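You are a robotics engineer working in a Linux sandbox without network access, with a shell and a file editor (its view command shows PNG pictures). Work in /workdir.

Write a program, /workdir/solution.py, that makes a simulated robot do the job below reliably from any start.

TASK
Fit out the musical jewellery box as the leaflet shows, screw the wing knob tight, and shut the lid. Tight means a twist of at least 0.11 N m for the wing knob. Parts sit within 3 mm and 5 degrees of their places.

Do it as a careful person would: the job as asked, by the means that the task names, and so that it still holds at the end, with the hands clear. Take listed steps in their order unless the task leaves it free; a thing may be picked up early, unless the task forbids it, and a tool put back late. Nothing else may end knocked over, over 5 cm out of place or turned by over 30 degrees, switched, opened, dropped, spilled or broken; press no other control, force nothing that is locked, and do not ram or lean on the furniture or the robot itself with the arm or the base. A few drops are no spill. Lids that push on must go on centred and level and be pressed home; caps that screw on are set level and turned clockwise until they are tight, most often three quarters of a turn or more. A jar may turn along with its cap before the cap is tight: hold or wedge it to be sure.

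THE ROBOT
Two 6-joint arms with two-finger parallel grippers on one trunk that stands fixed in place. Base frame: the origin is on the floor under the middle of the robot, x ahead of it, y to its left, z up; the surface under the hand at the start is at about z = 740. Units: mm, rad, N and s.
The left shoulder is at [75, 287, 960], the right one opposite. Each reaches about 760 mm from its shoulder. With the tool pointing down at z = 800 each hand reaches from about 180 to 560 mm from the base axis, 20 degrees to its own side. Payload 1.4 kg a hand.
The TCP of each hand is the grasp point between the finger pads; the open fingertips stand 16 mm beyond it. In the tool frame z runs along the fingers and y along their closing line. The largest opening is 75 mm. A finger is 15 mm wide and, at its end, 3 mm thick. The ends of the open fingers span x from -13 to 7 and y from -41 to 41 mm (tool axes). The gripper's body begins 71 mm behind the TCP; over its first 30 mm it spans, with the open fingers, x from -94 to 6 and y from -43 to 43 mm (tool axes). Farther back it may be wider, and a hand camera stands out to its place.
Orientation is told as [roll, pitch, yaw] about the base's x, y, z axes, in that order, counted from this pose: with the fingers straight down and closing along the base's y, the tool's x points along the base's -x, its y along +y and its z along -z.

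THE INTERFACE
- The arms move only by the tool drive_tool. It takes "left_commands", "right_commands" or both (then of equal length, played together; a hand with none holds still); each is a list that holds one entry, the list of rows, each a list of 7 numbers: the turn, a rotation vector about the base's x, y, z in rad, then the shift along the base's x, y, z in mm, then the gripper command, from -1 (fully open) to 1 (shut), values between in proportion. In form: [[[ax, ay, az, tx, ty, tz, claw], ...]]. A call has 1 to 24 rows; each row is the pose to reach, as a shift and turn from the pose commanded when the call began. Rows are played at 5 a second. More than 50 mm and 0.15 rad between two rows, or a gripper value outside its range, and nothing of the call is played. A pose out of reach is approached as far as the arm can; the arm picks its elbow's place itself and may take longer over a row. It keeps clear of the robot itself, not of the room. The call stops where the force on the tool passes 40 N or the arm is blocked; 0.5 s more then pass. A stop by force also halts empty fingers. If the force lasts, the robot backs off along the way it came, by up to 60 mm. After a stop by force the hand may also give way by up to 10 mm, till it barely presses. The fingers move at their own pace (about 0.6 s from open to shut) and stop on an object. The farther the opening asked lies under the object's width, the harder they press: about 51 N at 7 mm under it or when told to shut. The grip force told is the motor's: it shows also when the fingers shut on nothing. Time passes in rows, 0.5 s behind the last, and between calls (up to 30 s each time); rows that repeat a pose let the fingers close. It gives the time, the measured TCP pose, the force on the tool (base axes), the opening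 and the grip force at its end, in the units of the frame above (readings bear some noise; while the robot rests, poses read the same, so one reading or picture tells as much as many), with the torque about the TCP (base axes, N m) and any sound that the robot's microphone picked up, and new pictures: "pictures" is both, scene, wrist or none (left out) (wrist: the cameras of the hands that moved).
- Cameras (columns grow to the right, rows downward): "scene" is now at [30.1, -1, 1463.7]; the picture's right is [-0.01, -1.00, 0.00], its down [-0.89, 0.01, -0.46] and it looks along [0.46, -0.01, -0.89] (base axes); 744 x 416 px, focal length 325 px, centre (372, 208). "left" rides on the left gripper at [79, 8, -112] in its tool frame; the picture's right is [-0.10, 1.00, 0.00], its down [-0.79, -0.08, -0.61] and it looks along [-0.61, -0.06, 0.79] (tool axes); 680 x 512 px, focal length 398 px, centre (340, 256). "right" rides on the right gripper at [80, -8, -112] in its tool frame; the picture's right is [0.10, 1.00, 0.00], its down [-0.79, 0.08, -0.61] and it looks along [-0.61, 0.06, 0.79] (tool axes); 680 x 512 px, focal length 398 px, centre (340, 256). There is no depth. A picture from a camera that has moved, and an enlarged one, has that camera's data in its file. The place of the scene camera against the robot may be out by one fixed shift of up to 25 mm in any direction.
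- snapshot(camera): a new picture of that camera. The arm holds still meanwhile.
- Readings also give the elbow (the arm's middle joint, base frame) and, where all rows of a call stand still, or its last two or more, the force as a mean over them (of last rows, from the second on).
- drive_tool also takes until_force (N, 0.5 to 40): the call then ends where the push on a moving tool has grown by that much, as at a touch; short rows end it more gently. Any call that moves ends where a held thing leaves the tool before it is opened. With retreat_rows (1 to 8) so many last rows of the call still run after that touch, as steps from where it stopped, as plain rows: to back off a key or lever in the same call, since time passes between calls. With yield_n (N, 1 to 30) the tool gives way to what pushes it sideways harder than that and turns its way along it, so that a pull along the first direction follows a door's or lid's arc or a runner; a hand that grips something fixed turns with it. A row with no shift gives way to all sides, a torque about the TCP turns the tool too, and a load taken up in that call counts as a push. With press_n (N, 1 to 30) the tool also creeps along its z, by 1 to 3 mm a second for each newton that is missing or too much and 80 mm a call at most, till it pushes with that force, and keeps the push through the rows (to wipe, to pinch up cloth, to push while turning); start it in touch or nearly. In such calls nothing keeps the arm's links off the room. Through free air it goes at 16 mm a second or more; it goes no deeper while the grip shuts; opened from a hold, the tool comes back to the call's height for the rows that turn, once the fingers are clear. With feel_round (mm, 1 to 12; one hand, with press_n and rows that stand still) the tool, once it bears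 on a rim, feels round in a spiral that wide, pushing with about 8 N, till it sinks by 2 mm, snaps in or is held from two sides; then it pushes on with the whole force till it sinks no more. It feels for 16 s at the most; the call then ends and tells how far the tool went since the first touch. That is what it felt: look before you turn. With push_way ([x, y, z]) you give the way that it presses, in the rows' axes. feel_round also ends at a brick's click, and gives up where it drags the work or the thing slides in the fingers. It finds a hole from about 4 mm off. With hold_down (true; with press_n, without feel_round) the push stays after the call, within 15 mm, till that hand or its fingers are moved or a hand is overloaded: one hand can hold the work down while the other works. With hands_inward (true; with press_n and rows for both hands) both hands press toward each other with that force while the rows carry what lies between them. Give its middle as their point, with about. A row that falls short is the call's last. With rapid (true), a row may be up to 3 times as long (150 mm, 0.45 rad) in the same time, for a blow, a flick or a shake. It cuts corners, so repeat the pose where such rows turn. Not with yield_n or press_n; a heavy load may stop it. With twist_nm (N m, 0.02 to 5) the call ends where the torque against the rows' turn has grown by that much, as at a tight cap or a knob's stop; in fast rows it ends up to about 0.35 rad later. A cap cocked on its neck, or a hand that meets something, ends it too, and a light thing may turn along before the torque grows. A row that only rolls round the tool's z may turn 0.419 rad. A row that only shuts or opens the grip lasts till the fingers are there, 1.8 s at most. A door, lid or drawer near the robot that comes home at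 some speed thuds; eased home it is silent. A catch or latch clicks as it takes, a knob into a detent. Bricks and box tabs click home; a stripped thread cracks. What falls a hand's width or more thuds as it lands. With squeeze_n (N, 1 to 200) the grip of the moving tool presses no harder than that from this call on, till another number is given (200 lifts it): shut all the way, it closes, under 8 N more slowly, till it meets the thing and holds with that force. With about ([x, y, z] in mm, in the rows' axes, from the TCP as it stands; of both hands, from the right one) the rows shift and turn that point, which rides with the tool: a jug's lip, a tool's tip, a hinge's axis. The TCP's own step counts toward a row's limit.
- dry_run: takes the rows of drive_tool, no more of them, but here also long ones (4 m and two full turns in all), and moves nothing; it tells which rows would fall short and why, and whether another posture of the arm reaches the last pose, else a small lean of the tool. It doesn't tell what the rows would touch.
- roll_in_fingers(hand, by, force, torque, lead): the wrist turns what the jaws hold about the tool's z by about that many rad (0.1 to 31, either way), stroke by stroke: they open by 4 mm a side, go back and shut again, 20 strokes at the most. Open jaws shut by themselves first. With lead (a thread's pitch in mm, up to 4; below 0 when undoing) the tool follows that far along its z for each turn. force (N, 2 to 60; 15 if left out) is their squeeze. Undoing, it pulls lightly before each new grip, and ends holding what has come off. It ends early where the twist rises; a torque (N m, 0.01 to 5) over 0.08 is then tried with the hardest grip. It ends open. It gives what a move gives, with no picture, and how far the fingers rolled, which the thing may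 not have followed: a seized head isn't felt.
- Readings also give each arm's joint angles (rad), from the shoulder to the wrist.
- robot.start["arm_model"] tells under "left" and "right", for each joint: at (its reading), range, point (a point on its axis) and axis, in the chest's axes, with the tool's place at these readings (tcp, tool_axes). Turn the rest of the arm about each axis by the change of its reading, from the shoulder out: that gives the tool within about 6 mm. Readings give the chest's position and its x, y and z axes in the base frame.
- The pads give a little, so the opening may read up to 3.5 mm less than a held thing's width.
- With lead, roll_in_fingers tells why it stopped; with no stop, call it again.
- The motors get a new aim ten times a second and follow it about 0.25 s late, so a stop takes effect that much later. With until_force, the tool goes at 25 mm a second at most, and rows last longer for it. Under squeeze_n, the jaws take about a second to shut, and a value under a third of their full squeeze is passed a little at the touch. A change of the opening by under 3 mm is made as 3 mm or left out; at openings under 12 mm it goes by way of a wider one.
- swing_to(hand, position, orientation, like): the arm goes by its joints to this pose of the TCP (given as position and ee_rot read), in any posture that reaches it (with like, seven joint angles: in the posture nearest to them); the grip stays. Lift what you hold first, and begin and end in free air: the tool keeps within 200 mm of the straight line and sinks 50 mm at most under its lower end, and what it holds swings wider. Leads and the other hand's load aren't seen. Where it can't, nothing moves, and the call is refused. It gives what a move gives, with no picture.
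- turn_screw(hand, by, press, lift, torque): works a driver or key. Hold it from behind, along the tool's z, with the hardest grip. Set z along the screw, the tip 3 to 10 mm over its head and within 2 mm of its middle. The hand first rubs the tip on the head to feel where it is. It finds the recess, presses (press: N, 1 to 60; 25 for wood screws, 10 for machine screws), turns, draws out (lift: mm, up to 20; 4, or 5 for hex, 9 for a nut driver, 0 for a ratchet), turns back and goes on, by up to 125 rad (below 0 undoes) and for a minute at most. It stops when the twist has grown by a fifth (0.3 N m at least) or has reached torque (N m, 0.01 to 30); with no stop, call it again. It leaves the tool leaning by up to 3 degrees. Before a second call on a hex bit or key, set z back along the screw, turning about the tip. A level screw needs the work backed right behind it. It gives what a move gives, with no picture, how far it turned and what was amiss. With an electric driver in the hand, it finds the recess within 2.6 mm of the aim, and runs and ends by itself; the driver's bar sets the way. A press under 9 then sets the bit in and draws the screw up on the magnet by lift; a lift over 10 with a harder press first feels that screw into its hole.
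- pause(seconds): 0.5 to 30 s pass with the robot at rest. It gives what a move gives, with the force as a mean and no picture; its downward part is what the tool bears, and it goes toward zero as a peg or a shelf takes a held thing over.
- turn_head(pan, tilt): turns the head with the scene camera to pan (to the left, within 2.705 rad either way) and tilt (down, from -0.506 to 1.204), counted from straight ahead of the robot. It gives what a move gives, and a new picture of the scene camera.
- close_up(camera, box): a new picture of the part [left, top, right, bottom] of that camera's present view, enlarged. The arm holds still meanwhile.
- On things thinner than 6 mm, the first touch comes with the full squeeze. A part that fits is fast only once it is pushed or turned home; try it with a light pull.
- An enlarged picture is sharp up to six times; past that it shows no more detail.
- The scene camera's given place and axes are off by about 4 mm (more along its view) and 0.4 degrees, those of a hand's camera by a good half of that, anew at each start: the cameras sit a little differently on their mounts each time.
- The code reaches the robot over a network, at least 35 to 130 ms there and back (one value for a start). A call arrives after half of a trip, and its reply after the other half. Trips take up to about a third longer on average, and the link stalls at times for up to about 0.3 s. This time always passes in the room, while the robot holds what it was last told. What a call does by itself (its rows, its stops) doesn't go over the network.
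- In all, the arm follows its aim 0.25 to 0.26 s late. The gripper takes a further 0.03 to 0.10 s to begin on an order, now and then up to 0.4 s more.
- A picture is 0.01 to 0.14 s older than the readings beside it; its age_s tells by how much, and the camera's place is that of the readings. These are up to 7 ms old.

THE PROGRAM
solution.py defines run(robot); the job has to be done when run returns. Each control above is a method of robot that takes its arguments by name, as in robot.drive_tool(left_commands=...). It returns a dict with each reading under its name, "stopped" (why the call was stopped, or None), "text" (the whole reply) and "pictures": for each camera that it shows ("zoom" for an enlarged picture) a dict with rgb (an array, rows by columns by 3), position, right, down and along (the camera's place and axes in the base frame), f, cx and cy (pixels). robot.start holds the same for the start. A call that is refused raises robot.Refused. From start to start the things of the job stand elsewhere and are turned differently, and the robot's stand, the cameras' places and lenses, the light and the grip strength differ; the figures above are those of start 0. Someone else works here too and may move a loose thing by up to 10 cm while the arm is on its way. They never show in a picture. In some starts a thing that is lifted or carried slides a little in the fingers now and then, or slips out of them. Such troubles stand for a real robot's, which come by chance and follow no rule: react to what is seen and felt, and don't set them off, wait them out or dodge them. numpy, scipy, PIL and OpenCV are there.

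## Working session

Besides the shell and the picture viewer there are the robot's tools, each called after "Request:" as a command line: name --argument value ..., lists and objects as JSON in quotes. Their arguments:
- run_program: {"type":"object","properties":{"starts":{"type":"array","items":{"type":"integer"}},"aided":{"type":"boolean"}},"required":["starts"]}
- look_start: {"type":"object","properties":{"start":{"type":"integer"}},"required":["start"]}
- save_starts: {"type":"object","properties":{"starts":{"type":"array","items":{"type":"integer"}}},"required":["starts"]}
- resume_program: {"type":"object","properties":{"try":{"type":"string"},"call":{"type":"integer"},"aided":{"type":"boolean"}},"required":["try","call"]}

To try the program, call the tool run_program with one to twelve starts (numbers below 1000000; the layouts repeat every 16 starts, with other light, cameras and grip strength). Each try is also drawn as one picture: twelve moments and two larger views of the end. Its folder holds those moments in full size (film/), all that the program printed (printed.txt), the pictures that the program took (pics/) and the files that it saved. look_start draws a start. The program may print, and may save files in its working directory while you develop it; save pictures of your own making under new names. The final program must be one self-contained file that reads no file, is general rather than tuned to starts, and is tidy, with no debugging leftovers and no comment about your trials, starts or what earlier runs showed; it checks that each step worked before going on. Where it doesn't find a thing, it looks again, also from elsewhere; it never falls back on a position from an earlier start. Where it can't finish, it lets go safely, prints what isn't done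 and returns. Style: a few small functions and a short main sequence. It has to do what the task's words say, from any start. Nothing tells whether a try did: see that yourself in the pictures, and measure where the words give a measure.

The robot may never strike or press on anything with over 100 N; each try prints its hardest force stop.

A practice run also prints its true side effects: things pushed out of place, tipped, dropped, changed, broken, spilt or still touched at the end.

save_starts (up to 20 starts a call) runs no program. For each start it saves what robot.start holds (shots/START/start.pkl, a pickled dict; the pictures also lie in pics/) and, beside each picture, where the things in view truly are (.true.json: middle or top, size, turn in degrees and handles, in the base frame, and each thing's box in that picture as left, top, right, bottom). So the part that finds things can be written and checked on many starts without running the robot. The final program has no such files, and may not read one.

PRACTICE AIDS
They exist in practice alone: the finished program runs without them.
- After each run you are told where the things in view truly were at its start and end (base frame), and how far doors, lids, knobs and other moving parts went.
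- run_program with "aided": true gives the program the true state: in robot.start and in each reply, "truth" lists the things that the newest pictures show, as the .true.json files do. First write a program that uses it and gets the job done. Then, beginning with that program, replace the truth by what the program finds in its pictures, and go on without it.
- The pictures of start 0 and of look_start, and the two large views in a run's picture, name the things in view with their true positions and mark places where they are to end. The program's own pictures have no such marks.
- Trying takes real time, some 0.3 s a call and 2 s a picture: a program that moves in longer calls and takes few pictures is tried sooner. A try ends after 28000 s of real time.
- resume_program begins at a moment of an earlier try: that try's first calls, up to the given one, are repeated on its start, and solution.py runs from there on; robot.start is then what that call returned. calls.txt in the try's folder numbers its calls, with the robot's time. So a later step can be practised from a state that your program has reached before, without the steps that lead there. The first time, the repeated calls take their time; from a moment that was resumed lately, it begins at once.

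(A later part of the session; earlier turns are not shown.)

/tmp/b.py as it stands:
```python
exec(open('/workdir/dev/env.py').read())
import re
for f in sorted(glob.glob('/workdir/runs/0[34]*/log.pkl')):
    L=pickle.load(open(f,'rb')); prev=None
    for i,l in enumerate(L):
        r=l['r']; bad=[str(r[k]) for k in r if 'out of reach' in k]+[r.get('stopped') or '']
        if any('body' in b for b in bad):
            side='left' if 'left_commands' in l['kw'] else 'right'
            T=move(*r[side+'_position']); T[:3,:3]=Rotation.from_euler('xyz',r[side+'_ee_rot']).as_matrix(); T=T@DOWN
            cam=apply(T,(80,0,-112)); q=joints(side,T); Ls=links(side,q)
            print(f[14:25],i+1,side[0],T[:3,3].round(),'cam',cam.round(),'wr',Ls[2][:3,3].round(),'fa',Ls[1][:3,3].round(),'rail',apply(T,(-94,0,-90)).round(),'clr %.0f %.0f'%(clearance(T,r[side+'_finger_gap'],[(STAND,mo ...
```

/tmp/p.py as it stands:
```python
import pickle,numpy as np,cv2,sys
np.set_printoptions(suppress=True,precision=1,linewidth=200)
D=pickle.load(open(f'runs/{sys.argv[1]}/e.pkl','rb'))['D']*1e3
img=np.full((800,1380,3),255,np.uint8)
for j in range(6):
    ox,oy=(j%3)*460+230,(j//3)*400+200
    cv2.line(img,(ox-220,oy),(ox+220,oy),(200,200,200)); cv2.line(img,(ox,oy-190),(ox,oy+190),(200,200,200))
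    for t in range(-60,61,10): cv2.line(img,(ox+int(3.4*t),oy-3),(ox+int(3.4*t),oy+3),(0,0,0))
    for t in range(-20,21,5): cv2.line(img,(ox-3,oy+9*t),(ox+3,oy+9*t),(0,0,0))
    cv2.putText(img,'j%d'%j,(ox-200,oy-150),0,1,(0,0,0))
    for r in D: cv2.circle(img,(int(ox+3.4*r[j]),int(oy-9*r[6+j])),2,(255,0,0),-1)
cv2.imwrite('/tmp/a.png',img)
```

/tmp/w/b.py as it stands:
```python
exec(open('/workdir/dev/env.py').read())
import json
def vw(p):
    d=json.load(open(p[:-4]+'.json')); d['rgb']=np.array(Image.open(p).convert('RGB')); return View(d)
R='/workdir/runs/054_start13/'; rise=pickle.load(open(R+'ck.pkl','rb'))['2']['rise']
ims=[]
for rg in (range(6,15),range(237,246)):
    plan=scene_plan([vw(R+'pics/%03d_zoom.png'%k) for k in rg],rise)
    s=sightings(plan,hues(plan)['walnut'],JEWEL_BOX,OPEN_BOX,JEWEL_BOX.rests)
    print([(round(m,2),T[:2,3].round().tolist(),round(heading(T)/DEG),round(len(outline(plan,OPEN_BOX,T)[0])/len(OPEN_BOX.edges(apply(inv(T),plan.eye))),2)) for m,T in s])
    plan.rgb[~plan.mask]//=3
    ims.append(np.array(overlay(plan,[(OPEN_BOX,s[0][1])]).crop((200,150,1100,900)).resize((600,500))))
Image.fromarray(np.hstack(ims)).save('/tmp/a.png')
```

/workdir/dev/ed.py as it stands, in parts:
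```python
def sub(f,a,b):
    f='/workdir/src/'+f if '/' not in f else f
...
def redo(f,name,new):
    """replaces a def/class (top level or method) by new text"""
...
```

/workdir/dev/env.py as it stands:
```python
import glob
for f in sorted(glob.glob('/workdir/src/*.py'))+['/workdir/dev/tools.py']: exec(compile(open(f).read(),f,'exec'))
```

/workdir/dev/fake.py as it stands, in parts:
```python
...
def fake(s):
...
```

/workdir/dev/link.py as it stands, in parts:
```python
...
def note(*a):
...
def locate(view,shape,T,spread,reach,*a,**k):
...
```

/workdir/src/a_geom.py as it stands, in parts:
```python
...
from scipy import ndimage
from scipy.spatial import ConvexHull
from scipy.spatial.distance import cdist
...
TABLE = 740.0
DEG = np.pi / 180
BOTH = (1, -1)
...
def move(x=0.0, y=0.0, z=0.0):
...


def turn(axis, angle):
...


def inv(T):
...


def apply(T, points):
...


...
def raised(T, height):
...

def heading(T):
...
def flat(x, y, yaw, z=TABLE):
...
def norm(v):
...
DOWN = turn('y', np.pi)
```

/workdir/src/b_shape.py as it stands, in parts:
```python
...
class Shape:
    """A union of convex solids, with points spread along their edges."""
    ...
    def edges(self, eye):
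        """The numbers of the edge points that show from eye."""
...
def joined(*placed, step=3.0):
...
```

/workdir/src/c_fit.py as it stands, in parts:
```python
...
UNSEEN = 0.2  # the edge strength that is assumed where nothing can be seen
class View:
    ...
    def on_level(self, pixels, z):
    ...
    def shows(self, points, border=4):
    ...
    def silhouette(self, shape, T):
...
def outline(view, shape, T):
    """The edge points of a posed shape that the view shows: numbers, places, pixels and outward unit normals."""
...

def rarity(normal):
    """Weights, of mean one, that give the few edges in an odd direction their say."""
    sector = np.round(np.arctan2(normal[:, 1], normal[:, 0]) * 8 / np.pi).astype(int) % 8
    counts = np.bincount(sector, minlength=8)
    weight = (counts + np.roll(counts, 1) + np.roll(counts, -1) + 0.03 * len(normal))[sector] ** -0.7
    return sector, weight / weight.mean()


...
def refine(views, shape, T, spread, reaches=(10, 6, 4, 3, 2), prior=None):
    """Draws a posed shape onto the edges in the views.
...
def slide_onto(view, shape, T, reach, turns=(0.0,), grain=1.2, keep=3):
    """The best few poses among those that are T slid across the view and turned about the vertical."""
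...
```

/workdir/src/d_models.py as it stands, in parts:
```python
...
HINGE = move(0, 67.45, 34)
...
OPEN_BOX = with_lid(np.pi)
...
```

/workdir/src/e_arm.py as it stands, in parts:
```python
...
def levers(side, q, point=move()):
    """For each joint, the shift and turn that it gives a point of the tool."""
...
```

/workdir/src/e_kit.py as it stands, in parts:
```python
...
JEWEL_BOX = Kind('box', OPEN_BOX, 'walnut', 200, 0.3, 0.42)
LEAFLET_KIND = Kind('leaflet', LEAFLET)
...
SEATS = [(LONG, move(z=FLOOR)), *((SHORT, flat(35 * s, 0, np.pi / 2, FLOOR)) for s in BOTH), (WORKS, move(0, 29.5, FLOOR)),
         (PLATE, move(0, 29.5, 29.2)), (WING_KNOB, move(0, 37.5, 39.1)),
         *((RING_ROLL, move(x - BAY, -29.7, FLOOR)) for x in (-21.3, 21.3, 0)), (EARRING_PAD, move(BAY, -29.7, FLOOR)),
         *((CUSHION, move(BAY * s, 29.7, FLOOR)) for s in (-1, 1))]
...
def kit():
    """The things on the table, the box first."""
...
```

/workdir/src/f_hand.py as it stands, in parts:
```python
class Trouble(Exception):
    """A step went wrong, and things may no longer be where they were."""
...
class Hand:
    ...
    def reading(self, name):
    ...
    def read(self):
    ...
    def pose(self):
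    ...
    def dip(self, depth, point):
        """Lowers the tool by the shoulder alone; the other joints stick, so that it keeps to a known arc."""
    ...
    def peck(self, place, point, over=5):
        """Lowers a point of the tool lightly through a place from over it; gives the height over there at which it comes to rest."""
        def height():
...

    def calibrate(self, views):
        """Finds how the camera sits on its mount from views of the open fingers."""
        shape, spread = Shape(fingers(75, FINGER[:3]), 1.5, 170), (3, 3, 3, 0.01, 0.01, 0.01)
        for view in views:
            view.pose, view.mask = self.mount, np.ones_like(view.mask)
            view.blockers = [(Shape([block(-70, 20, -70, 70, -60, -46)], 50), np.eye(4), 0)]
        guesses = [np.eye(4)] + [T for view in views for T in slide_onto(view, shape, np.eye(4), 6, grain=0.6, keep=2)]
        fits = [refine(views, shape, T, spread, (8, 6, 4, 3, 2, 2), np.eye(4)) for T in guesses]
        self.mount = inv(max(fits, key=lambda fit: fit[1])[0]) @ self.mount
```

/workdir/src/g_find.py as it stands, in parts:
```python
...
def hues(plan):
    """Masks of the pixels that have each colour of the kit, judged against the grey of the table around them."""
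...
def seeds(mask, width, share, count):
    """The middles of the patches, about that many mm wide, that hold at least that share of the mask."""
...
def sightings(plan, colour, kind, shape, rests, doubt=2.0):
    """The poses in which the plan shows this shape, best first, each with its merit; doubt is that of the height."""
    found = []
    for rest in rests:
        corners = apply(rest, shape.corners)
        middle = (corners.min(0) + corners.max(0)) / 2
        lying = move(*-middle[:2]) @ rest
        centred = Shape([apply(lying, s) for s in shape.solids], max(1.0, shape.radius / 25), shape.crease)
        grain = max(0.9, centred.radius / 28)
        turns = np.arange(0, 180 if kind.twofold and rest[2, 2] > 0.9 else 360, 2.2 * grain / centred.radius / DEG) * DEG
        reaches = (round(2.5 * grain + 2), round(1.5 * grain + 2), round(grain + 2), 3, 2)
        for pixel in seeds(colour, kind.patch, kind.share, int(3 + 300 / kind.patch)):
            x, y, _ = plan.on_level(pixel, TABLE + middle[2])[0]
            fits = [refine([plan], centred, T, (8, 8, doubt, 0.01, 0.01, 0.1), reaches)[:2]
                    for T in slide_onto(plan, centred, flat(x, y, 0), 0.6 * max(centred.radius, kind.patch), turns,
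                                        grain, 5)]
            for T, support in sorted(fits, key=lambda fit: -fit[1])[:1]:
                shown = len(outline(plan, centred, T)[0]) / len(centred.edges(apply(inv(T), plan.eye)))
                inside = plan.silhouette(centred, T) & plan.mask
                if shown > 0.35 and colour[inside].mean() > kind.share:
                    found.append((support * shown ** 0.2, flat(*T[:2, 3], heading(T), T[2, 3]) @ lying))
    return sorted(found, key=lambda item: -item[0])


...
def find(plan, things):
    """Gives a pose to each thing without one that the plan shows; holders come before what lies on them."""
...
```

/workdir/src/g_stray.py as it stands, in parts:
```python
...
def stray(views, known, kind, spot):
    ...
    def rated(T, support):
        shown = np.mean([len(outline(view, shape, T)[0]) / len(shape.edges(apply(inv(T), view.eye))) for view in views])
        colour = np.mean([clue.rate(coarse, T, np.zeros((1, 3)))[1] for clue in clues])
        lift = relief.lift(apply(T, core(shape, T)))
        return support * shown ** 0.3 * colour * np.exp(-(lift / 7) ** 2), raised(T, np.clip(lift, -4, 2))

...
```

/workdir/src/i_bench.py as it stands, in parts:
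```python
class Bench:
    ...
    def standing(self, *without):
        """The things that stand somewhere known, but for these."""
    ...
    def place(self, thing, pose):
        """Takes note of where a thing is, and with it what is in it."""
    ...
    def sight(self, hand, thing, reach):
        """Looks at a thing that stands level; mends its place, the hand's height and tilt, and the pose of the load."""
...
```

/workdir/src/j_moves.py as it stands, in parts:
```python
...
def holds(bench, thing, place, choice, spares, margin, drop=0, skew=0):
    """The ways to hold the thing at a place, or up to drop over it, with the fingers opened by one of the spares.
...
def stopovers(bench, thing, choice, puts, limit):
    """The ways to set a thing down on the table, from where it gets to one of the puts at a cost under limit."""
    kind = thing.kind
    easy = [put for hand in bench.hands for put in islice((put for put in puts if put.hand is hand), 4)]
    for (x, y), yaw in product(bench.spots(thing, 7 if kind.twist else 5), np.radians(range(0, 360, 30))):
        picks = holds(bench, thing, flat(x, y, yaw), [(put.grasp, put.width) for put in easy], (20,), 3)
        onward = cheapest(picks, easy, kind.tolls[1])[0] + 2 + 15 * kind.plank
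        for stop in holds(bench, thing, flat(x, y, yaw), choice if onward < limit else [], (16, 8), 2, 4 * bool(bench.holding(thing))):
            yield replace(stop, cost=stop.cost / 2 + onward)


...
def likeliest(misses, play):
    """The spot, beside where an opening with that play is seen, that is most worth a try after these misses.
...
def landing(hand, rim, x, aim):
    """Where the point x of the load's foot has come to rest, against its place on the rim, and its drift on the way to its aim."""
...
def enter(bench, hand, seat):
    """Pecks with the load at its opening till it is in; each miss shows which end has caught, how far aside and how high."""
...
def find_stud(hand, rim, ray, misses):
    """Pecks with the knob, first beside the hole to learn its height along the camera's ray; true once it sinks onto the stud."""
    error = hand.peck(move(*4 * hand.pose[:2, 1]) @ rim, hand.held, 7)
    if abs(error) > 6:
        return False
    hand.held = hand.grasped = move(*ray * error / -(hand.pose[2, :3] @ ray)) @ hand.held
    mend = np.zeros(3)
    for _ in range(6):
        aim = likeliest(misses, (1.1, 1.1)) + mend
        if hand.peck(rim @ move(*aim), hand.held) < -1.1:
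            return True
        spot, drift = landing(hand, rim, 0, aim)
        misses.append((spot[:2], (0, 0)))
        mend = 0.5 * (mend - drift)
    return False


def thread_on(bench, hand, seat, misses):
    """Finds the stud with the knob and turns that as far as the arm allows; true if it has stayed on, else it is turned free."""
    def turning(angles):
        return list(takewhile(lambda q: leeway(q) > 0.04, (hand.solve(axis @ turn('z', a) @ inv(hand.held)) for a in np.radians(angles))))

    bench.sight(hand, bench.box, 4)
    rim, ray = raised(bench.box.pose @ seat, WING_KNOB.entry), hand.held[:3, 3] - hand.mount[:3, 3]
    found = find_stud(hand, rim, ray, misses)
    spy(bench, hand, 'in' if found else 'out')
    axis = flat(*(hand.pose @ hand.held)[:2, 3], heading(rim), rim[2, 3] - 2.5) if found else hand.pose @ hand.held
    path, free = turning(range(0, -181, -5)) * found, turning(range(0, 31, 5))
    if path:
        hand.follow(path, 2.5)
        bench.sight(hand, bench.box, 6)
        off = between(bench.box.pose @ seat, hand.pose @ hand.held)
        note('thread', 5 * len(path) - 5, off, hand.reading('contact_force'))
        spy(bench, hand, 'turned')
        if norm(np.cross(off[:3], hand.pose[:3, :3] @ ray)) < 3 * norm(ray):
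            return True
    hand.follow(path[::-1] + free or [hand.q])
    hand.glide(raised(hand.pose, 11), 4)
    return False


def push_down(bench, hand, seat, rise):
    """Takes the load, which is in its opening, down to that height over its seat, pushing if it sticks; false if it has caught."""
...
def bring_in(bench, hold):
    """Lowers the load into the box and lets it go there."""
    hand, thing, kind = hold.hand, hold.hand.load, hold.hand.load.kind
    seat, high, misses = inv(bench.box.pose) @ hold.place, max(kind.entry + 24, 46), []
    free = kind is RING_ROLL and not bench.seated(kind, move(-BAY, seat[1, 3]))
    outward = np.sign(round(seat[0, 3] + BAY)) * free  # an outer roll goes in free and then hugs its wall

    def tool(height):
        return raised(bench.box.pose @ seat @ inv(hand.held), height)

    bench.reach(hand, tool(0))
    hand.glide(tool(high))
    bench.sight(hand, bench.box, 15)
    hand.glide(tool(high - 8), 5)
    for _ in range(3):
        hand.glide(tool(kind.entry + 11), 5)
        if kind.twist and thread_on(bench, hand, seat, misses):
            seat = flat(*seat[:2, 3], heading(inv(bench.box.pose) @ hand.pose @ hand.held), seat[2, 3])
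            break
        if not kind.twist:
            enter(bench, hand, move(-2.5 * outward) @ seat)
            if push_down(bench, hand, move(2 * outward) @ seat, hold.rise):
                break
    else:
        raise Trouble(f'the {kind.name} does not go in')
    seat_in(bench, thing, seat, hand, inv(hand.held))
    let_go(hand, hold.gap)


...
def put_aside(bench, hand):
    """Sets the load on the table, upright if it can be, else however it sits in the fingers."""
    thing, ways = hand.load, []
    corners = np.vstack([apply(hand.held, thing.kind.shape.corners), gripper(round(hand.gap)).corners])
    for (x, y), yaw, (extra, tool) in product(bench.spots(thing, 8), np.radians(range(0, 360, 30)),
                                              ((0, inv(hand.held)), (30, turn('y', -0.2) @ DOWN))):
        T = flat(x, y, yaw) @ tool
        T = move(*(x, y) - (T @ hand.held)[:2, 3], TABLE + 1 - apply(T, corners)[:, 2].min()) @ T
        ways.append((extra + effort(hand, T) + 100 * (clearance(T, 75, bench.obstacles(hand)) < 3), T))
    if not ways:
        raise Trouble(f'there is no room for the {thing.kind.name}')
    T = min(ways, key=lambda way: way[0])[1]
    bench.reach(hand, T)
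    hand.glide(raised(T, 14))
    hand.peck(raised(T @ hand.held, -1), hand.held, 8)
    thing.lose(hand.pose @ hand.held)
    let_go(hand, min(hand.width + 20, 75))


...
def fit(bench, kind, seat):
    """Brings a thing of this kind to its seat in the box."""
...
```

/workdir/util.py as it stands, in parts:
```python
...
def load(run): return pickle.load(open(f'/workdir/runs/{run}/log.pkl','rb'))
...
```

View /tmp/a.png

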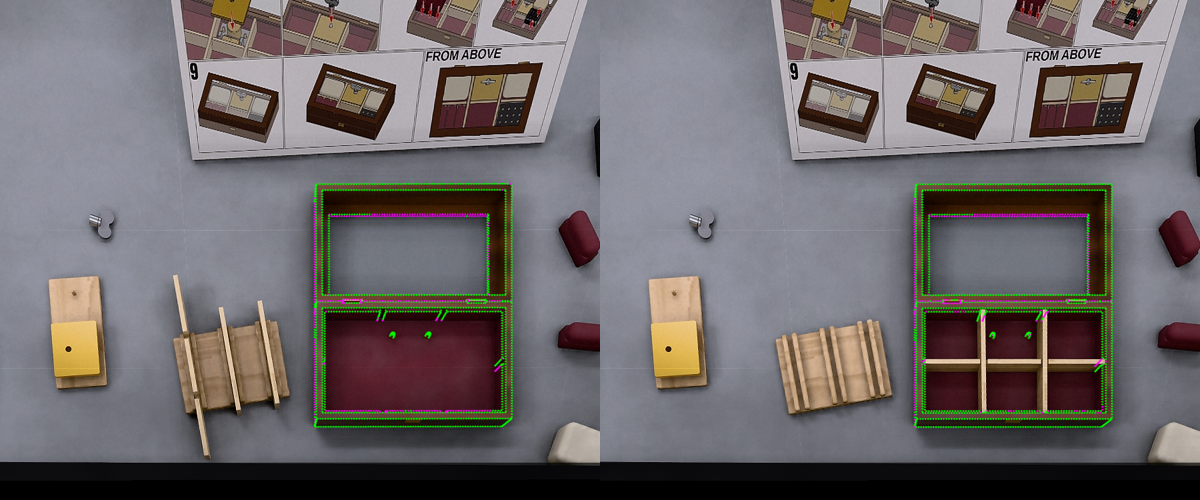

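```bash
cd /workdir; cat > /tmp/w/e.py <<'E'
exec(open('/workdir/dev/ed.py').read())
sub('g_find.py','''            fits = [refine([plan], centred, T, (8, 8, doubt, 0.01, 0.01, 0.1), reaches)[:2]
                    for T in slide_onto(plan, centred, flat(x, y, 0), 0.6 * max(centred.radius, kind.patch), turns,
                                        grain, 5)]
            for T, support in sorted(fits, key=lambda fit: -fit[1])[:1]:
                shown = len(outline(plan, centred, T)[0]) / len(centred.edges(apply(inv(T), plan.eye)))
                inside''','''            guesses = slide_onto(plan, centred, flat(x, y, 0), 0.6 * max(centred.radius, kind.patch), turns, grain, 5)
            fits = [(T, support, visible(plan, centred, T)) for guess in guesses
                    for T, support, _ in [refine([plan], centred, guess, (8, 8, doubt, 0.01, 0.01, 0.1), reaches)]]
            if kind.name=='box': print([(round(heading(T)/DEG),round(s,2),round(v,2)) for T,s,v in fits])
            for T, support, shown in sorted(fits, key=lambda fit: (UNSEEN - fit[1]) * fit[2])[:1]:
                inside''')
sub('c_fit.py','''def rarity(normal):''','''def visible(view, shape, T):
    """The share of a posed shape's edges that the view shows."""
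    return len(outline(view, shape, T)[0]) / len(shape.edges(apply(inv(T), view.eye)))


def rarity(normal):''')
sub('g_stray.py','''len(outline(view, shape, T)[0]) / len(shape.edges(apply(inv(T), view.eye))) for''','''visible(view, shape, T) for''')
E
python3 /tmp/w/e.py; cat >> /tmp/w/b.py <<'E'
sh=joined((OPEN_BOX,move()),*[(k.shape,s) for k,s in SEATS[:3]])
s=sightings(plan,hues(plan)['walnut'],JEWEL_BOX,sh,JEWEL_BOX.rests); print([(m,heading(T)/DEG) for m,T in s])
E
python3 /tmp/w/b.py
```

```text
[(-90, 0.7, 1.0), (90, 0.5, 1.0), (-87, 0.26, 1.0), (-90, 0.7, 1.0), (87, 0.21, 1.0)]
[(100, 0.14, 0.8), (-87, 0.17, 0.75), (81, 0.17, 0.76), (-80, 0.14, 0.76), (-82, 0.17, 0.7)]
[(0.7, [305.0, -150.0], -90, 1.0)]
[(-90, 0.7, 1.0), (-90, 0.7, 1.0), (-88, 0.26, 1.0), (90, 0.37, 1.0), (87, 0.22, 1.0)]
[(95, 0.16, 0.8), (-175, 0.19, 0.65), (-80, 0.15, 0.76), (-81, 0.15, 0.81), (-84, 0.17, 0.8)]
[(0.7, [305.0, -150.0], -90, 1.0)]
[(-90, 0.7, 1.0), (-92, 0.29, 1.0), (-90, 0.7, 1.0), (90, 0.52, 0.79), (-84, 0.2, 1.0)]
[(94, 0.15, 0.8), (3, 0.18, 0.82), (100, 0.12, 0.82), (92, 0.12, 0.79), (91, 0.13, 0.62)]
[(0.7030559797017638, np.float64(-89.91667567962995))]
```

```bash
cd /workdir; cat >> /tmp/w/b.py <<'E'
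ck=pickle.load(open(R+'ck.pkl','rb')); 
for tag in '34':
    print(tag,[ (np.round(d['pose'][:2,3]).tolist(),round(heading(d['pose'])/DEG)) for d in ck[tag]['things'][:2]])
things=kit()
for t,d in zip(things,ck['3']['things']): vars(t).update(d); t.holder=None if d['holder'] is None else things[d['holder']]
for t in things:
    if t.kind is not LEAFLET_KIND: t.pose=None
find(plan,things); print(things[0].pose[:2,3],heading(things[0].pose)/DEG)
E
python3 /tmp/w/b.py | tail -8; awk '$1>=213 && $1<=260' runs/054_start13/notes.txt | cut -c1-140
```

```text
[(0.7, [305.0, -150.0], -90, 1.0)]
[(-90, 0.7, 1.0), (-92, 0.29, 1.0), (-90, 0.7, 1.0), (90, 0.52, 0.79), (-84, 0.2, 1.0)]
[(94, 0.15, 0.8), (3, 0.18, 0.82), (100, 0.12, 0.82), (92, 0.12, 0.79), (91, 0.13, 0.62)]
[(0.7030559797017638, np.float64(-89.91667567962995))]
3 [([300.0, -146.0], -90), ([578.0, -108.0], -87)]
4 [([295.0, -147.0], 90), ([578.0, -108.0], -87)]
[(-90, 0.43, 1.0), (-92, 0.29, 1.0), (-88, 0.28, 1.0), (90, 0.52, 0.79), (-96, 0.21, 1.0)]
[ 304.49 -150.01] 90.10254269581178
213 338s survey []
217 359s learn left 0.60 [1.1 -0.7 1.6 -0.1 -0.2 -0.1]
223 375s learn right 0.54 [-10.7 4.2 -2.8 0.7 0.7 0.2]
223 375s way movement 3.77 [('right', 10, 26, 58, 0), ('right', 10, 26, 42, 0)]
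227 384s sight movement 0.59 [-7.4 -8.8 2.8 -0.4 1.0 0.2]
229 386s sight movement 0.61 [-1.1 -0.2 0.4 -0.1 0.1 -0.1]
233 390s seize 24.70 26
236 393s held 0.59 [0.8 -0.1 0.0 0.7 0.5 -0.4]
236 393s way movement 1.51 [('right', False, 26, 0, 0), ('right', 10, 26, 42, 0)]
239 400s held 0.59 [0.6 -0.0 -0.1 0.5 -0.8 0.1]
239 400s sight box 0.48 [-8.4 2.4 -2.7 1.2 0.6 -0.1]
242 405s held 0.55 [1.4 -0.0 -1.0 0.4 0.2 0.2]
242 405s sight box 0.49 [-1.4 0.8 -0.3 0.0 0.1 0.0]
242 405s aims [0. 0. 0.] [0. 0. 0.]
251 417s peck [4.7 2.9 6.8 0.7 -1.3 0.1] [-5.7 -2.7 -9.0 -1.0 1.6 0.1] -0.30 [0.01, 0.05, -0.05]
252 418s down 0 [-3.4 -1.9 0.8 -0.3 0.9 -0.1] [0.0, -0.07, -0.07]
254 419s held 0.60 [0.8 0.0 -1.1 0.2 -1.2 0.1]
254 419s sight box 0.49 [0.8 -0.1 1.0 -0.3 -0.1 -0.1]
254 419s release [-4.5 -2.5 0.4 0.1 -0.2 0.1]
259 426s sight box 0.47 [-0.3 -0.3 0.4 -0.2 0.0 0.1]
259 426s inspect movement 0.62 [-3.8 -2.2 -0.8 0.6 -1.0 0.2]
259 426s proud -0.18
260 426s CHECKPOINT 4 260
260 426s STEP fit the cover
260 426s way cover 3.47 [('left', 0, 62, 75, 0), ('left', 0, 62, 75, 3)]
```

```bash
cd /workdir; cat > /tmp/w/e.py <<'E'
exec(open('/workdir/dev/ed.py').read())
redo('g_find.py','sightings','''def sightings(plan, colour, kind, shape, rests, doubt=2.0):
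    """The poses in which the plan shows this shape, best first, each with its merit; doubt is that of the height."""
    found, spread = [], (8, 8, doubt, 0.01, 0.01, 0.1)
    for rest in rests:
        corners = apply(rest, shape.corners)
        middle = (corners.min(0) + corners.max(0)) / 2
        lying = move(*-middle[:2]) @ rest
        centred = Shape([apply(lying, s) for s in shape.solids], max(1.0, shape.radius / 25), shape.crease)
        grain = max(0.9, centred.radius / 28)
        turns = np.arange(0, 180 if kind.twofold and rest[2, 2] > 0.9 else 360, 2.2 * grain / centred.radius / DEG) * DEG
        reaches = (round(2.5 * grain + 2), round(1.5 * grain + 2), round(grain + 2), 3, 2)
        for pixel in seeds(colour, kind.patch, kind.share, int(3 + 300 / kind.patch)):
            x, y, _ = plan.on_level(pixel, TABLE + middle[2])[0]
            guesses = slide_onto(plan, centred, flat(x, y, 0), 0.6 * max(centred.radius, kind.patch), turns, grain, 5)
            fits = [refine([plan], centred, T, spread, reaches)[:2] for T in guesses]
            if kind.patch > 100:  # a big thing's fit may have caught on an edge beside the right one
                fits += [locate(plan, centred, T, spread, 8) for T, support in fits if support > 0.3]
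            if kind.name=='box': print([(round(heading(T)/DEG),round(s,2)) for T,s in fits])
            for T, support in sorted(fits, key=lambda fit: (UNSEEN - fit[1]) * visible(plan, centred, fit[0]))[:1]:
                shown = visible(plan, centred, T)
                if shown > 0.35 and colour[plan.silhouette(centred, T) & plan.mask].mean() > kind.share:
                    found.append((support * shown ** 0.2, flat(*T[:2, 3], heading(T), T[2, 3]) @ lying))
    return sorted(found, key=lambda item: -item[0])
''')
E
python3 /tmp/w/e.py; time python3 /tmp/w/b.py
```

```text
[(-90, 0.7), (90, 0.5), (-87, 0.26), (-90, 0.7), (87, 0.21), (-90, 0.7), (90, 0.5), (-90, 0.71)]
[(100, 0.14), (-87, 0.17), (81, 0.17), (-80, 0.14), (-82, 0.17)]
[(0.71, [305.0, -150.0], -90, 1.0)]
[(-90, 0.7), (-90, 0.7), (-88, 0.26), (90, 0.37), (87, 0.22), (-90, 0.69), (-90, 0.69), (90, 0.48)]
[(95, 0.16), (-175, 0.19), (-80, 0.15), (-81, 0.15), (-84, 0.17)]
[(0.7, [305.0, -150.0], -90, 1.0)]
[(-90, 0.7), (-92, 0.29), (-90, 0.7), (90, 0.52), (-84, 0.2), (-90, 0.7), (-90, 0.7), (90, 0.52)]
[(94, 0.15), (3, 0.18), (100, 0.12), (92, 0.12), (91, 0.13)]
[(0.7030559797017638, np.float64(-89.91667567962995))]
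3 [([300.0, -146.0], -90), ([578.0, -108.0], -87)]
4 [([295.0, -147.0], 90), ([578.0, -108.0], -87)]
[(-90, 0.43), (-92, 0.29), (-88, 0.28), (90, 0.52), (-96, 0.21), (-90, 0.7), (90, 0.52)]
[ 304.65 -149.81] -89.92063715809635
real	0m18.524s
user	0m20.758s
sys	0m0.378s
```

```bash
cd /workdir; cat > /tmp/w/e.py <<'E'
exec(open('/workdir/dev/ed.py').read())
sub('g_find.py',"""            if kind.name=='box': print([(round(heading(T)/DEG),round(s,2)) for T,s in fits])\n""","")
sub('f_hand.py','''    def calibrate(self, views):''','''    def pivot(self, x, z):
        """Takes note that the load has turned between the pads, since the point x of its foot has stopped at the height z."""
        point = self.held @ move(x)
        lever = self.pose[2, :3] @ np.cross((0, 1, 0), point[:3, 3] - (0, 0, 8))
        angle = (z - (self.pose @ point)[2, 3]) * lever / (lever ** 2 + 45 ** 2)
        self.held, self.grasped = (move(z=8) @ turn('y', angle) @ move(z=-8) @ T for T in (self.held, self.grasped))

    def calibrate(self, views):''')
redo('j_moves.py','enter','''def enter(bench, hand, seat, misses):
    """Pecks with the load at its opening till it is in; each miss shows which end has caught, and how far aside.

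    Gives the end that has borne more."""
    kind = hand.load.kind
    reach, play = kind.shape.high[0], (3.5, 0.65) if kind.plank else (1.1, 1.1)
    mends = {end: np.zeros(3) for end in BOTH}
    for _ in range(12):
        bench.sight(hand, bench.box, 4)
        rim = raised(bench.box.pose @ seat, kind.entry)
        aims = {end: likeliest(misses[end], play) + mends[end] for end in BOTH}
        for end in BOTH * kind.plank:
            aims[end][0] = mends[end][0] + np.clip(0.6 * (len(misses[-1]) - len(misses[1])), -5, 5)
        note('aims', aims[1], aims[-1])
        height = hand.peck(rim @ move(*(aims[1] + aims[-1]) / 2) @ turn('z', (aims[1] - aims[-1])[1] / (2 * reach)), hand.held, 7)
        x, y, _ = hand.reading('torque') @ rim[:3, :3]
        caught = 1 if y < 0 else -1
        if height + 0.5 * hand.reading('contact_force')[2] + 25 * np.hypot(x, y) < -2.8:
            return caught
        if kind.plank:
            hand.pivot(caught * reach, rim[2, 3] + 1)
        bench.sight(hand, bench.box, 4)
        for end in [caught] if kind.plank else BOTH:
            spot, drift = landing(hand, raised(bench.box.pose @ seat, kind.entry), end * reach, aims[end])
            note('miss', end, spot, drift)
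            misses[end].append((spot[:2], np.clip((3 * y, -3 * x), -1, 1) * (0.4 if kind.plank else 1)))
            mends[end] = 0.4 * mends[end] - 0.6 * drift
        hand.dip(height - 10, hand.held)
    raise Trouble(f'the {kind.name} does not go in')
''')
E
sed -n '/^def landing/,/^def enter/p' src/j_moves.py; cat src/e_arm.py | sed -n 1,62p
```

```text
def landing(hand, rim, x, aim):
    """Where the point x of the load's foot has come to rest, against its place on the rim, and its drift on the way to its aim."""
    point = hand.held @ move(x)
    spot, arc = (inv(rim @ move(x)) @ hand.pose @ point)[:3, 3], levers(hand.side, hand.q, point)[1, :3] @ rim[:3, :3]
    return spot, spot - aim - arc / arc[2] * (spot - aim)[2]


def enter(bench, hand, seat):


# ---------------------------------------------------------------- the arms

SIDE = {'left': -1, 'right': 1}
LOW = np.array([-2.58, -1.53, 0.42, -1.535, 0.035, -2.059])
HIGH = np.array([3.01, 2.05, 3.05, 1.535, 3.106, 2.059])
STRETCHED = np.cos(LOW[2] - np.arctan2(60, 245))  # the cosine of the elbow's least bend
SLACK = np.array([0.0065, 0.018, 0.019, 0.015, 0.013, 0.014])  # rad by which friction holds a joint back
JOLT = np.array([0.003, 0.038, 0.022, 0.022, 0.016, 0.016])  # rad that a short jerk needs to stir a joint
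YIELD = np.array([0.12, 0.6, 0.55, 0.55, 0.35, 0.45])  # the share of the rest of the jerk that the joint then moves
STIFFNESS = np.array([80e3, 80e3, 80e3, 10e3, 10e3, 10e3])  # N mm to the rad
WRIST_TO_TCP = move(44, 0, 166.25)


def links(side, q):
    """The frames of the elbow, the forearm's end, the wrist and the tool."""
    s = SIDE[side]
    elbow = move(60, -300 * s, 960) @ turn('z', s * q[0]) @ move(20) @ turn('y', q[1]) @ move(z=264) @ turn('y', q[2])
    forearm = elbow @ move(-60, 0, 245)
    wrist = forearm @ turn('y', q[3]) @ move(z=74) @ turn('x', s * (q[4] - np.pi / 2)) @ turn('z', s * q[5])
    return elbow, forearm, wrist, wrist @ WRIST_TO_TCP


def forward(side, q):
    return links(side, q)[-1]


def wrist_angles(side, swing, T):
    """The pitch of the whole arm and the last two joint angles that give the tool the orientation of T."""
    s, B = SIDE[side], turn('z', -swing) @ T
    return (np.arctan2(B[0, 2], B[2, 2]) % (2 * np.pi), np.pi / 2 - s * np.arcsin(np.clip(B[1, 2], -1, 1)),
            s * np.arctan2(B[1, 0], B[1, 1]))


def joints(side, T):
    """The joint angles for a tool pose; out of reach, the elbow comes out below its range."""
    s, forearm = SIDE[side], np.hypot(60, 245)
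    wrist = (T @ inv(WRIST_TO_TCP))[:3, 3] - (60, -300 * s, 960)
    swing = np.arctan2(wrist[1], wrist[0])
    pitch, lean, roll = wrist_angles(side, swing, T)
    out, up = np.hypot(*wrist[:2]) - 20 - 74 * np.sin(pitch), wrist[2] - 74 * np.cos(pitch)
    c = (out ** 2 + up ** 2 - 264 ** 2 - forearm ** 2) / (2 * 264 * forearm)
    bend = np.arccos(np.clip(c, -1, STRETCHED))
    shoulder = np.arctan2(out, up) - np.arctan2(forearm * np.sin(bend), 264 + forearm * np.cos(bend))
    elbow = bend + np.arctan2(60, 245)
    return np.array([s * swing, shoulder, elbow - 3 * max(c - STRETCHED, 0), pitch - shoulder - elbow, lean, roll])


def leeway(q):
    """How far the joints are from their limits; a stretched arm and a wrist that is bent square count as at theirs."""
    return float(min((q - LOW).min(), (HIGH - q).min(), (q[2] - 0.47) / 2.4, (1.45 - abs(q[4] - np.pi / 2)) / 2))


def levers(side, q, point=move()):
    """For each joint, the shift and turn that it gives a point of the tool."""
    return np.array([between(forward(side, q) @ point, forward(side, q + d) @ point) for d in 1e-5 * np.eye(6)]) / 1e-5


def strain(side, q, force):
    """By how much the joints have to be aimed past q for the tool to push with this force."""
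    return levers(side, q)[:, :3] @ force / STIFFNESS
```

```bash
cd /workdir; cat > /tmp/w/e.py <<'E'
exec(open('/workdir/dev/ed.py').read())
sub('g_find.py',"""            if kind.name=='box': print([(round(heading(T)/DEG),round(s,2)) for T,s in fits])\n""","")
sub('f_hand.py','''    def calibrate(self, views):''','''    def pivot(self, x, z):
        """Takes note that the load has turned between the pads as the point x of its foot stopped at the height z.

        Gives how far that point has risen."""
        point = self.held @ move(x)
        lever = self.pose[2, :3] @ np.cross((0, 1, 0), point[:3, 3] - (0, 0, 8))
        angle = (z - (self.pose @ point)[2, 3]) * lever / (lever ** 2 + 45 ** 2)
        self.held, self.grasped = (move(z=8) @ turn('y', angle) @ move(z=-8) @ T for T in (self.held, self.grasped))
        return angle * lever

    def calibrate(self, views):''')
redo('j_moves.py','landing','''def landing(hand, point, place, aim):
    """Where a point of the tool has come to rest against a place, and its drift on the way to its aim there."""
    spot, arc = (inv(place) @ hand.pose @ point)[:3, 3], levers(hand.side, hand.q, point)[1, :3] @ place[:3, :3]
    return spot, spot - aim - arc / arc[2] * (spot - aim)[2]
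''')
sub('j_moves.py','spot, drift = landing(hand, rim, 0, aim)','spot, drift = landing(hand, hand.held, rim, aim)')
redo('j_moves.py','enter','''def enter(bench, hand, seat, misses):
    """Pecks with the load at its opening till it is in; gives the end that has borne more.

    Each miss shows which end has caught and how far aside; a divider then also moves away from that end's wall."""
    def rim():
        return raised(bench.box.pose @ seat, kind.entry)

    kind = hand.load.kind
    reach, play = kind.shape.high[0], (2.2, 0.65) if kind.plank else (1.1, 1.1)
    mends = {end: np.zeros(3) for end in BOTH}
    for _ in range(12):
        bench.sight(hand, bench.box, 4)
        aims = {end: likeliest(misses[end], play) for end in BOTH}
        for end in BOTH:
            if kind.plank:
                aims[end][0] = np.clip(0.6 * (len(misses[-1]) - len(misses[1])), -5, 5)
            aims[end] += mends[end]
        note('aims', aims[1], aims[-1])
        height = hand.peck(rim() @ move(*(aims[1] + aims[-1]) / 2) @ turn('z', (aims[1] - aims[-1])[1] / (2 * reach)), hand.held, 7)
        x, y, _ = hand.reading('torque') @ rim()[:3, :3]
        caught = 1 if y < 0 else -1
        if height + 0.5 * hand.reading('contact_force')[2] + 25 * np.hypot(x, y) < -2.8:
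            return caught
        risen = kind.plank and hand.pivot(caught * reach, rim()[2, 3] + 1)
        bench.sight(hand, bench.box, 4)
        for end in [caught] if kind.plank else BOTH:
            spot, drift = landing(hand, hand.held @ move(end * reach, 0, -risen), rim() @ move(end * reach), aims[end])
            note('miss', end, spot, drift, float(risen))
            misses[end].append((spot[:2], np.clip((3 * y, -3 * x), -1, 1) * (0.4 if kind.plank else 1)))
            mends[end] = 0.4 * mends[end] - 0.6 * drift
        hand.dip(height - 10, hand.held)
    raise Trouble(f'the {kind.name} does not go in')
''')
sub('j_moves.py','''    seat, high, misses = inv(bench.box.pose) @ hold.place, max(kind.entry + 24, 46), []''','''    seat, high, misses = inv(bench.box.pose) @ hold.place, max(kind.entry + 24, 46), {end: [] for end in BOTH}''')
sub('j_moves.py','''thread_on(bench, hand, seat, misses):
            seat''','''thread_on(bench, hand, seat, misses[1]):
            seat''')
sub('j_moves.py','''            enter(bench, hand, move(-2.5 * outward) @ seat)
            if push_down(bench, hand, move(2 * outward) @ seat, hold.rise):
                break
''','''            end = enter(bench, hand, move(-2.5 * outward) @ seat, misses)
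            if push_down(bench, hand, move(2 * outward) @ seat, hold.rise):
                break
            if kind.plank:
                hand.pivot(end * kind.shape.high[0], (bench.box.pose @ seat)[2, 3] + kind.entry)
''')
redo('i_bench.py','spots','''    def room(self, thing):
        """A function that tells how far points lie from the other things and from what isn't known, seen from above."""
        taken = [apply(t.pose, t.kind.shape.points[::3]) for t in self.standing(thing)]
        taken.append(apply(self.box.pose, [*product(range(-100, 101, 20), range(-60, 201, 20), [0])]))
        tree, ground = KDTree(np.vstack(taken)[:, :2]), KDTree(self.ground)
        return lambda points: np.minimum(tree.query(points[..., :2])[0], 60 - ground.query(points[..., :2])[0])

    def spots(self, thing, count):
        """Some points of the table, well apart, each with the headings at which there is room for the thing, the roomiest at least."""
        room, shape, chosen = self.room(thing), thing.kind.shape, []
        poses = np.array([[flat(x, y, yaw) for yaw in np.radians(range(0, 360, 30))] for x, y in self.ground])
        free = room(shape.points[::len(shape.points) // 40] @ poses[..., :3, :3].swapaxes(2, 3) + poses[..., None, :3, 3]).min(-1)
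        good = free >= min(free.max(), 16)
        for k in sorted(np.flatnonzero(good.any(1)), key=lambda k: norm((self.ground[k, 0] - 340, (abs(self.ground[k, 1]) - 170) / 2))):
            if len(chosen) < count and all(norm(self.ground[k] - self.ground[other]) > 90 for other in chosen):
                chosen.append(k)
        return poses[chosen][good[chosen]]
''') if 0 else None
E
python3 /tmp/w/e.py; cat dev/ed.py; grep -n "spots(" src/*.py dev/*.py; cat dev/p.py | head -40
```

```text
def sub(f,a,b):
    f='/workdir/src/'+f if '/' not in f else f
    s=open(f).read(); assert s.count(a)==1,(f,s.count(a),a); open(f,'w').write(s.replace(a,b))
def redo(f,name,new):
    """replaces a def/class (top level or method) by new text"""
    import re
    f='/workdir/src/'+f; L=open(f).read().split('\n'); idx=[i for i,l in enumerate(L) if re.match(r'\s*(def|class) %s\b'%name,l)]
    i=min(idx,key=lambda i:len(L[i])-len(L[i].lstrip())); ind=len(L[i])-len(L[i].lstrip()); j=i+1
    while j<len(L) and (not L[j].strip() or len(L[j])-len(L[j].lstrip())>ind): j+=1
    while not L[j-1].strip(): j-=1
    L[i:j]=new.strip('\n').split('\n') if new.strip() else []
    open(f,'w').write('\n'.join(L))
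src/i_bench.py:35:    def spots(self, thing, count):
src/j_moves.py:100:    for (x, y), yaw in product(bench.spots(thing, 7 if kind.twist else 5), np.radians(range(0, 360, 30))):
src/j_moves.py:515:    for (x, y), yaw, (extra, tool) in product(bench.spots(thing, 8), np.radians(range(0, 360, 30)),
exec(open('/workdir/dev/fake.py').read())
for s in map(int,sys.argv[1:]):
    b=fake(s); out=[]; t0=time.time()
    for kind,seat in SEATS:
        th=[t for t in b.things if t.kind is kind and t.holder is not b.box and t.pose is not None]
        if not th: continue
        th=min(th,key=lambda t:norm((t.pose-b.box.pose)[:2,3])); o=kind.name.split()[-1][:3]
        for k in range(3):
            try: pick,meet,put=way_for(b,th,seat)
            except Trouble as t: o+=' FAIL(%s)'%type(t).__name__[:3]; break
            f=lambda h:'%s%d'%(h.hand.side[0].upper(),round(tilt(h.place@h.grasp)/DEG))
            o+=' '+f(pick)+('>'+f(put) if meet is not None else '')+('' if put.place[2,3]>742 else '~')+('*' if pick.gap<min(75,pick.width+13) else '')
            th.pose=put.place
            if put.place[2,3]>742: o+='^%d'%put.rise if put.rise else ''; break
        th.slot=seat; th.holder=b.box; th.pose=b.box.pose@seat; out.append(o)
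    print(s,'|'.join(out),'%.0fs'%(time.time()-t0),flush=True)
```

```bash
cd /workdir; cat > /tmp/w/e.py <<'E'
exec(open('/workdir/dev/ed.py').read())
redo('i_bench.py','spots','''    def spots(self, thing, count):
        """The poses, at some points of the table well apart, in which there is room for the thing."""
        radius, chosen = thing.kind.shape.radius, []
        width = 22 if thing.kind.plank else radius
        taken = np.vstack([apply(t.pose, t.kind.shape.points[::3])[:, :2] for t in self.standing(thing)])
        free = [p for p in self.ground if np.linalg.norm(taken - p, axis=1).min() > width + 14
                and not (abs(apply(inv(self.box.pose @ HINGE), (*p, TABLE))[:2]) < (112, 135)).all()]
        spine = np.outer(np.linspace(-1, 1, 7), (radius - width, 0, 0))
        for p in sorted(free, key=lambda p: norm((p[0] - 340, (abs(p[1]) - 170) / 2))):
            if len(chosen) < count and all(norm(p - poses[0][:2, 3]) > 90 for poses in chosen):
                poses = [flat(*p, yaw) for yaw in np.radians(range(0, 360, 30))]
                poses = [T for T in poses if cdist(apply(T, spine)[:, :2], free).min(1).max() < 18]
                chosen += [poses] * bool(poses)
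        return sum(chosen, [])
''')
sub('j_moves.py','''    for (x, y), yaw in product(bench.spots(thing, 7 if kind.twist else 5), np.radians(range(0, 360, 30))):
        picks = holds(bench, thing, flat(x, y, yaw), [''','''    for spot in bench.spots(thing, 7 if kind.twist else 5):
        picks = holds(bench, thing, spot, [''')
sub('j_moves.py','''holds(bench, thing, flat(x, y, yaw), choice if''','''holds(bench, thing, spot, choice if''')
sub('j_moves.py','''    for (x, y), yaw, (extra, tool) in product(bench.spots(thing, 8), np.radians(range(0, 360, 30)),
                                              ((0, inv(hand.held)), (30, turn('y', -0.2) @ DOWN))):
        T = flat(x, y, yaw) @ tool
        T = move(*(x, y) - (T @ hand.held)[:2, 3], TABLE''','''    for spot, (extra, tool) in product(bench.spots(thing, 8), ((0, inv(hand.held)), (30, turn('y', -0.2) @ DOWN))):
        T = spot @ turn('z', -heading(tool @ hand.held)) @ tool
        T = move(*(spot - T @ hand.held)[:2, 3], TABLE''')
E
python3 /tmp/w/e.py; cat dev/fake.py; cat > /tmp/w/s.py <<'E'
exec(open('/workdir/dev/fake.py').read())
for s in range(16):
    b=fake(s); print(s,len(b.ground),[(t.kind.name[:5],len(b.spots(t,8))) for t in (b.things[3],b.things[4],b.things[7],b.things[-1])])
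E
python3 /tmp/w/s.py
```

```text
exec(open('/workdir/dev/env.py').read())
from types import SimpleNamespace as NS
def fake(s):
    b=Bench(NS(start=pickle.load(open('/workdir/shots/0/start.pkl','rb')))); poses,b.ground=pickle.load(open(f'/workdir/dev/surveyed{s}.pkl','rb'))
    for t,p in zip(b.things,poses): t.pose=p
    if s==8: b.things[-1].pose=flat(202,126,12*DEG)@WING_KNOB.rests[0]@move(z=-13)
    return b
0 207 [('long ', 4), ('short', 34), ('cover', 72), ('wing ', 96)]
1 304 [('long ', 2), ('short', 18), ('cover', 60), ('wing ', 96)]
2 108 [('long ', 2), ('short', 6), ('cover', 36), ('wing ', 72)]
3 211 [('long ', 2), ('short', 8), ('cover', 24), ('wing ', 72)]
4 209 [('long ', 4), ('short', 20), ('cover', 60), ('wing ', 72)]
5 170 [('long ', 4), ('short', 6), ('cover', 60), ('wing ', 72)]
6 95 [('long ', 0), ('short', 10), ('cover', 60), ('wing ', 96)]
7 131 [('long ', 0), ('short', 6), ('cover', 36), ('wing ', 48)]
8 252 [('long ', 4), ('short', 14), ('cover', 48), ('wing ', 96)]
9 126 [('long ', 2), ('short', 10), ('cover', 36), ('wing ', 72)]
10 143 [('long ', 2), ('short', 12), ('cover', 60), ('wing ', 72)]
11 75 [('long ', 2), ('short', 14), ('cover', 36), ('wing ', 84)]
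12 211 [('long ', 4), ('short', 16), ('cover', 48), ('wing ', 60)]
13 227 [('long ', 2), ('short', 12), ('cover', 36), ('wing ', 96)]
14 165 [('long ', 2), ('short', 12), ('cover', 48), ('wing ', 96)]
15 157 [('long ', 6), ('short', 20), ('cover', 72), ('wing ', 84)]
```

```bash
cd /workdir; cat > /tmp/w/e.py <<'E'
exec(open('/workdir/dev/ed.py').read())
redo('i_bench.py','spots','''    def spots(self, thing, count):
        """The poses, at some points of the table well apart, in which there is room for the thing."""
        def roomy(T):
            points = apply(T, spine)[:, :2]
            return taken.query(points)[0].min() > width + 14 and cdist(points, self.ground).min(1).max() < 30

        radius, chosen = thing.kind.shape.radius, []
        width = 12 if thing.kind.plank else radius
        spine = np.outer(np.linspace(-1, 1, 7), (radius - width, 0, 0))
        inside = apply(self.box.pose @ HINGE, [*product(range(-100, 101, 20), range(-120, 121, 20), [0])])
        taken = KDTree(np.vstack([inside, *(apply(t.pose, t.kind.shape.points[::3]) for t in self.standing(thing))])[:, :2])
        for p in sorted(self.ground, key=lambda p: norm((p[0] - 340, (abs(p[1]) - 170) / 2))):
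            if len(chosen) < count and all(norm(p - poses[0][:2, 3]) > 90 for poses in chosen):
                poses = list(filter(roomy, (flat(*p, yaw) for yaw in np.radians(range(0, 360, 30)))))
                chosen += [poses] * bool(poses)
        return sum(chosen, [])
''')
sub('a_geom.py','import ConvexHull','import ConvexHull, KDTree')
E
python3 /tmp/w/e.py; time python3 /tmp/w/s.py
```

```text
0 207 [('long ', 4), ('short', 26), ('cover', 72), ('wing ', 96)]
1 304 [('long ', 4), ('short', 18), ('cover', 60), ('wing ', 96)]
2 108 [('long ', 2), ('short', 10), ('cover', 36), ('wing ', 72)]
3 211 [('long ', 0), ('short', 16), ('cover', 24), ('wing ', 72)]
4 209 [('long ', 8), ('short', 26), ('cover', 60), ('wing ', 72)]
5 170 [('long ', 4), ('short', 12), ('cover', 60), ('wing ', 72)]
6 95 [('long ', 2), ('short', 14), ('cover', 60), ('wing ', 96)]
7 131 [('long ', 4), ('short', 6), ('cover', 36), ('wing ', 48)]
8 252 [('long ', 8), ('short', 16), ('cover', 48), ('wing ', 96)]
9 126 [('long ', 2), ('short', 14), ('cover', 36), ('wing ', 72)]
10 143 [('long ', 2), ('short', 20), ('cover', 60), ('wing ', 72)]
11 75 [('long ', 2), ('short', 14), ('cover', 36), ('wing ', 84)]
12 211 [('long ', 6), ('short', 20), ('cover', 48), ('wing ', 60)]
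13 227 [('long ', 8), ('short', 18), ('cover', 36), ('wing ', 96)]
14 165 [('long ', 4), ('short', 10), ('cover', 48), ('wing ', 96)]
15 157 [('long ', 12), ('short', 28), ('cover', 72), ('wing ', 84)]
real	0m2.530s
user	0m2.655s
sys	0m0.080s
```

```bash
cd /workdir; cat > /tmp/w/e.py <<'E'
exec(open('/workdir/dev/ed.py').read())
redo('i_bench.py','spots','''    def spots(self, thing, count):
        """The poses, at some points of the table well apart, in which there is room for the thing, or else most room."""
        radius, chosen = thing.kind.shape.radius, []
        width = 12 if thing.kind.plank else radius
        inside = apply(self.box.pose @ HINGE, [*product(range(-100, 101, 20), range(-120, 121, 20), [0])])
        taken = np.vstack([inside, *(apply(t.pose, t.kind.shape.points[::3]) for t in self.standing(thing))])[:, :2]
        points = sorted(self.ground, key=lambda p: norm((p[0] - 340, (abs(p[1]) - 170) / 2)))
        poses = np.array([[flat(*p, yaw) for yaw in np.radians(range(0, 360, 30))] for p in points])
        spines = poses[..., :2, 3] + np.multiply.outer(np.linspace(width - radius, radius - width, 7), poses[..., :2, 0])
        room = np.minimum(KDTree(taken).query(spines)[0] - width, 48 - KDTree(points).query(spines)[0]).min(0)
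        good = room > min(14, room.max() - 6)
        for k in np.flatnonzero(good.any(1)):
            if len(chosen) < count and all(norm(points[k] - points[other]) > 90 for other in chosen):
                chosen.append(k)
        note('room',room.max())
        return poses[chosen][good[chosen]]
''')
sub('j_moves.py','''    if not ways:
        raise Trouble(f'there is no room for the {thing.kind.name}')
''','')
E
python3 /tmp/w/e.py; cat >> /tmp/w/s.py <<'E'
note=print
for s in range(16):
    b=fake(s); b.spots(b.things[3],8)
E
time python3 /tmp/w/s.py | tr '\n' ' '; sed -i "/note('room',room.max())/d" src/i_bench.py
```

```text
0 207 [('long ', 8), ('short', 24), ('cover', 72), ('wing ', 96)] 1 304 [('long ', 6), ('short', 18), ('cover', 60), ('wing ', 96)] 2 108 [('long ', 2), ('short', 10), ('cover', 36), ('wing ', 72)] 3 211 [('long ', 2), ('short', 16), ('cover', 24), ('wing ', 72)] 4 209 [('long ', 8), ('short', 26), ('cover', 60), ('wing ', 72)] 5 170 [('long ', 4), ('short', 18), ('cover', 60), ('wing ', 72)] 6 95 [('long ', 2), ('short', 24), ('cover', 60), ('wing ', 96)] 7 131 [('long ', 4), ('short', 14), ('cover', 36), ('wing ', 48)] 8 252 [('long ', 8), ('short', 18), ('cover', 48), ('wing ', 96)] 9 126 [('long ', 2), ('short', 24), ('cover', 36), ('wing ', 72)] 10 143 [('long ', 4), ('short', 24), ('cover', 60), ('wing ', 72)] 11 75 [('long ', 2), ('short', 18), ('cover', 36), ('wing ', 84)] 12 211 [('long ', 6), ('short', 22), ('cover', 48), ('wing ', 60)] 13 227 [('long ', 8), ('short', 18), ('cover', 36), ('wing ', 96)] 14 165 [('long ', 4), ('short', 10), ('cover', 48), ('wing ', 96)] 15 157 [('long ', 14), ('short', 32), ('cover', 72), ('wing ', 84)] room 36.786993306575354 room 38.87702602637506 room 26.815819879907814 room 15.368921920874755 room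 38.87702602637506 room 26.815819879907814 room 24.296540112375467 room 26.57650613544275 room 36.786993306575354 room 27.772105192733257 room 26.311841340511144 room 26.815819879907814 room 27.923229876203767 room 26.815819879907806 room 28.983768377901832 room 36.786993306575354 
real	0m3.036s
user	0m3.077s
sys	0m0.136s
```

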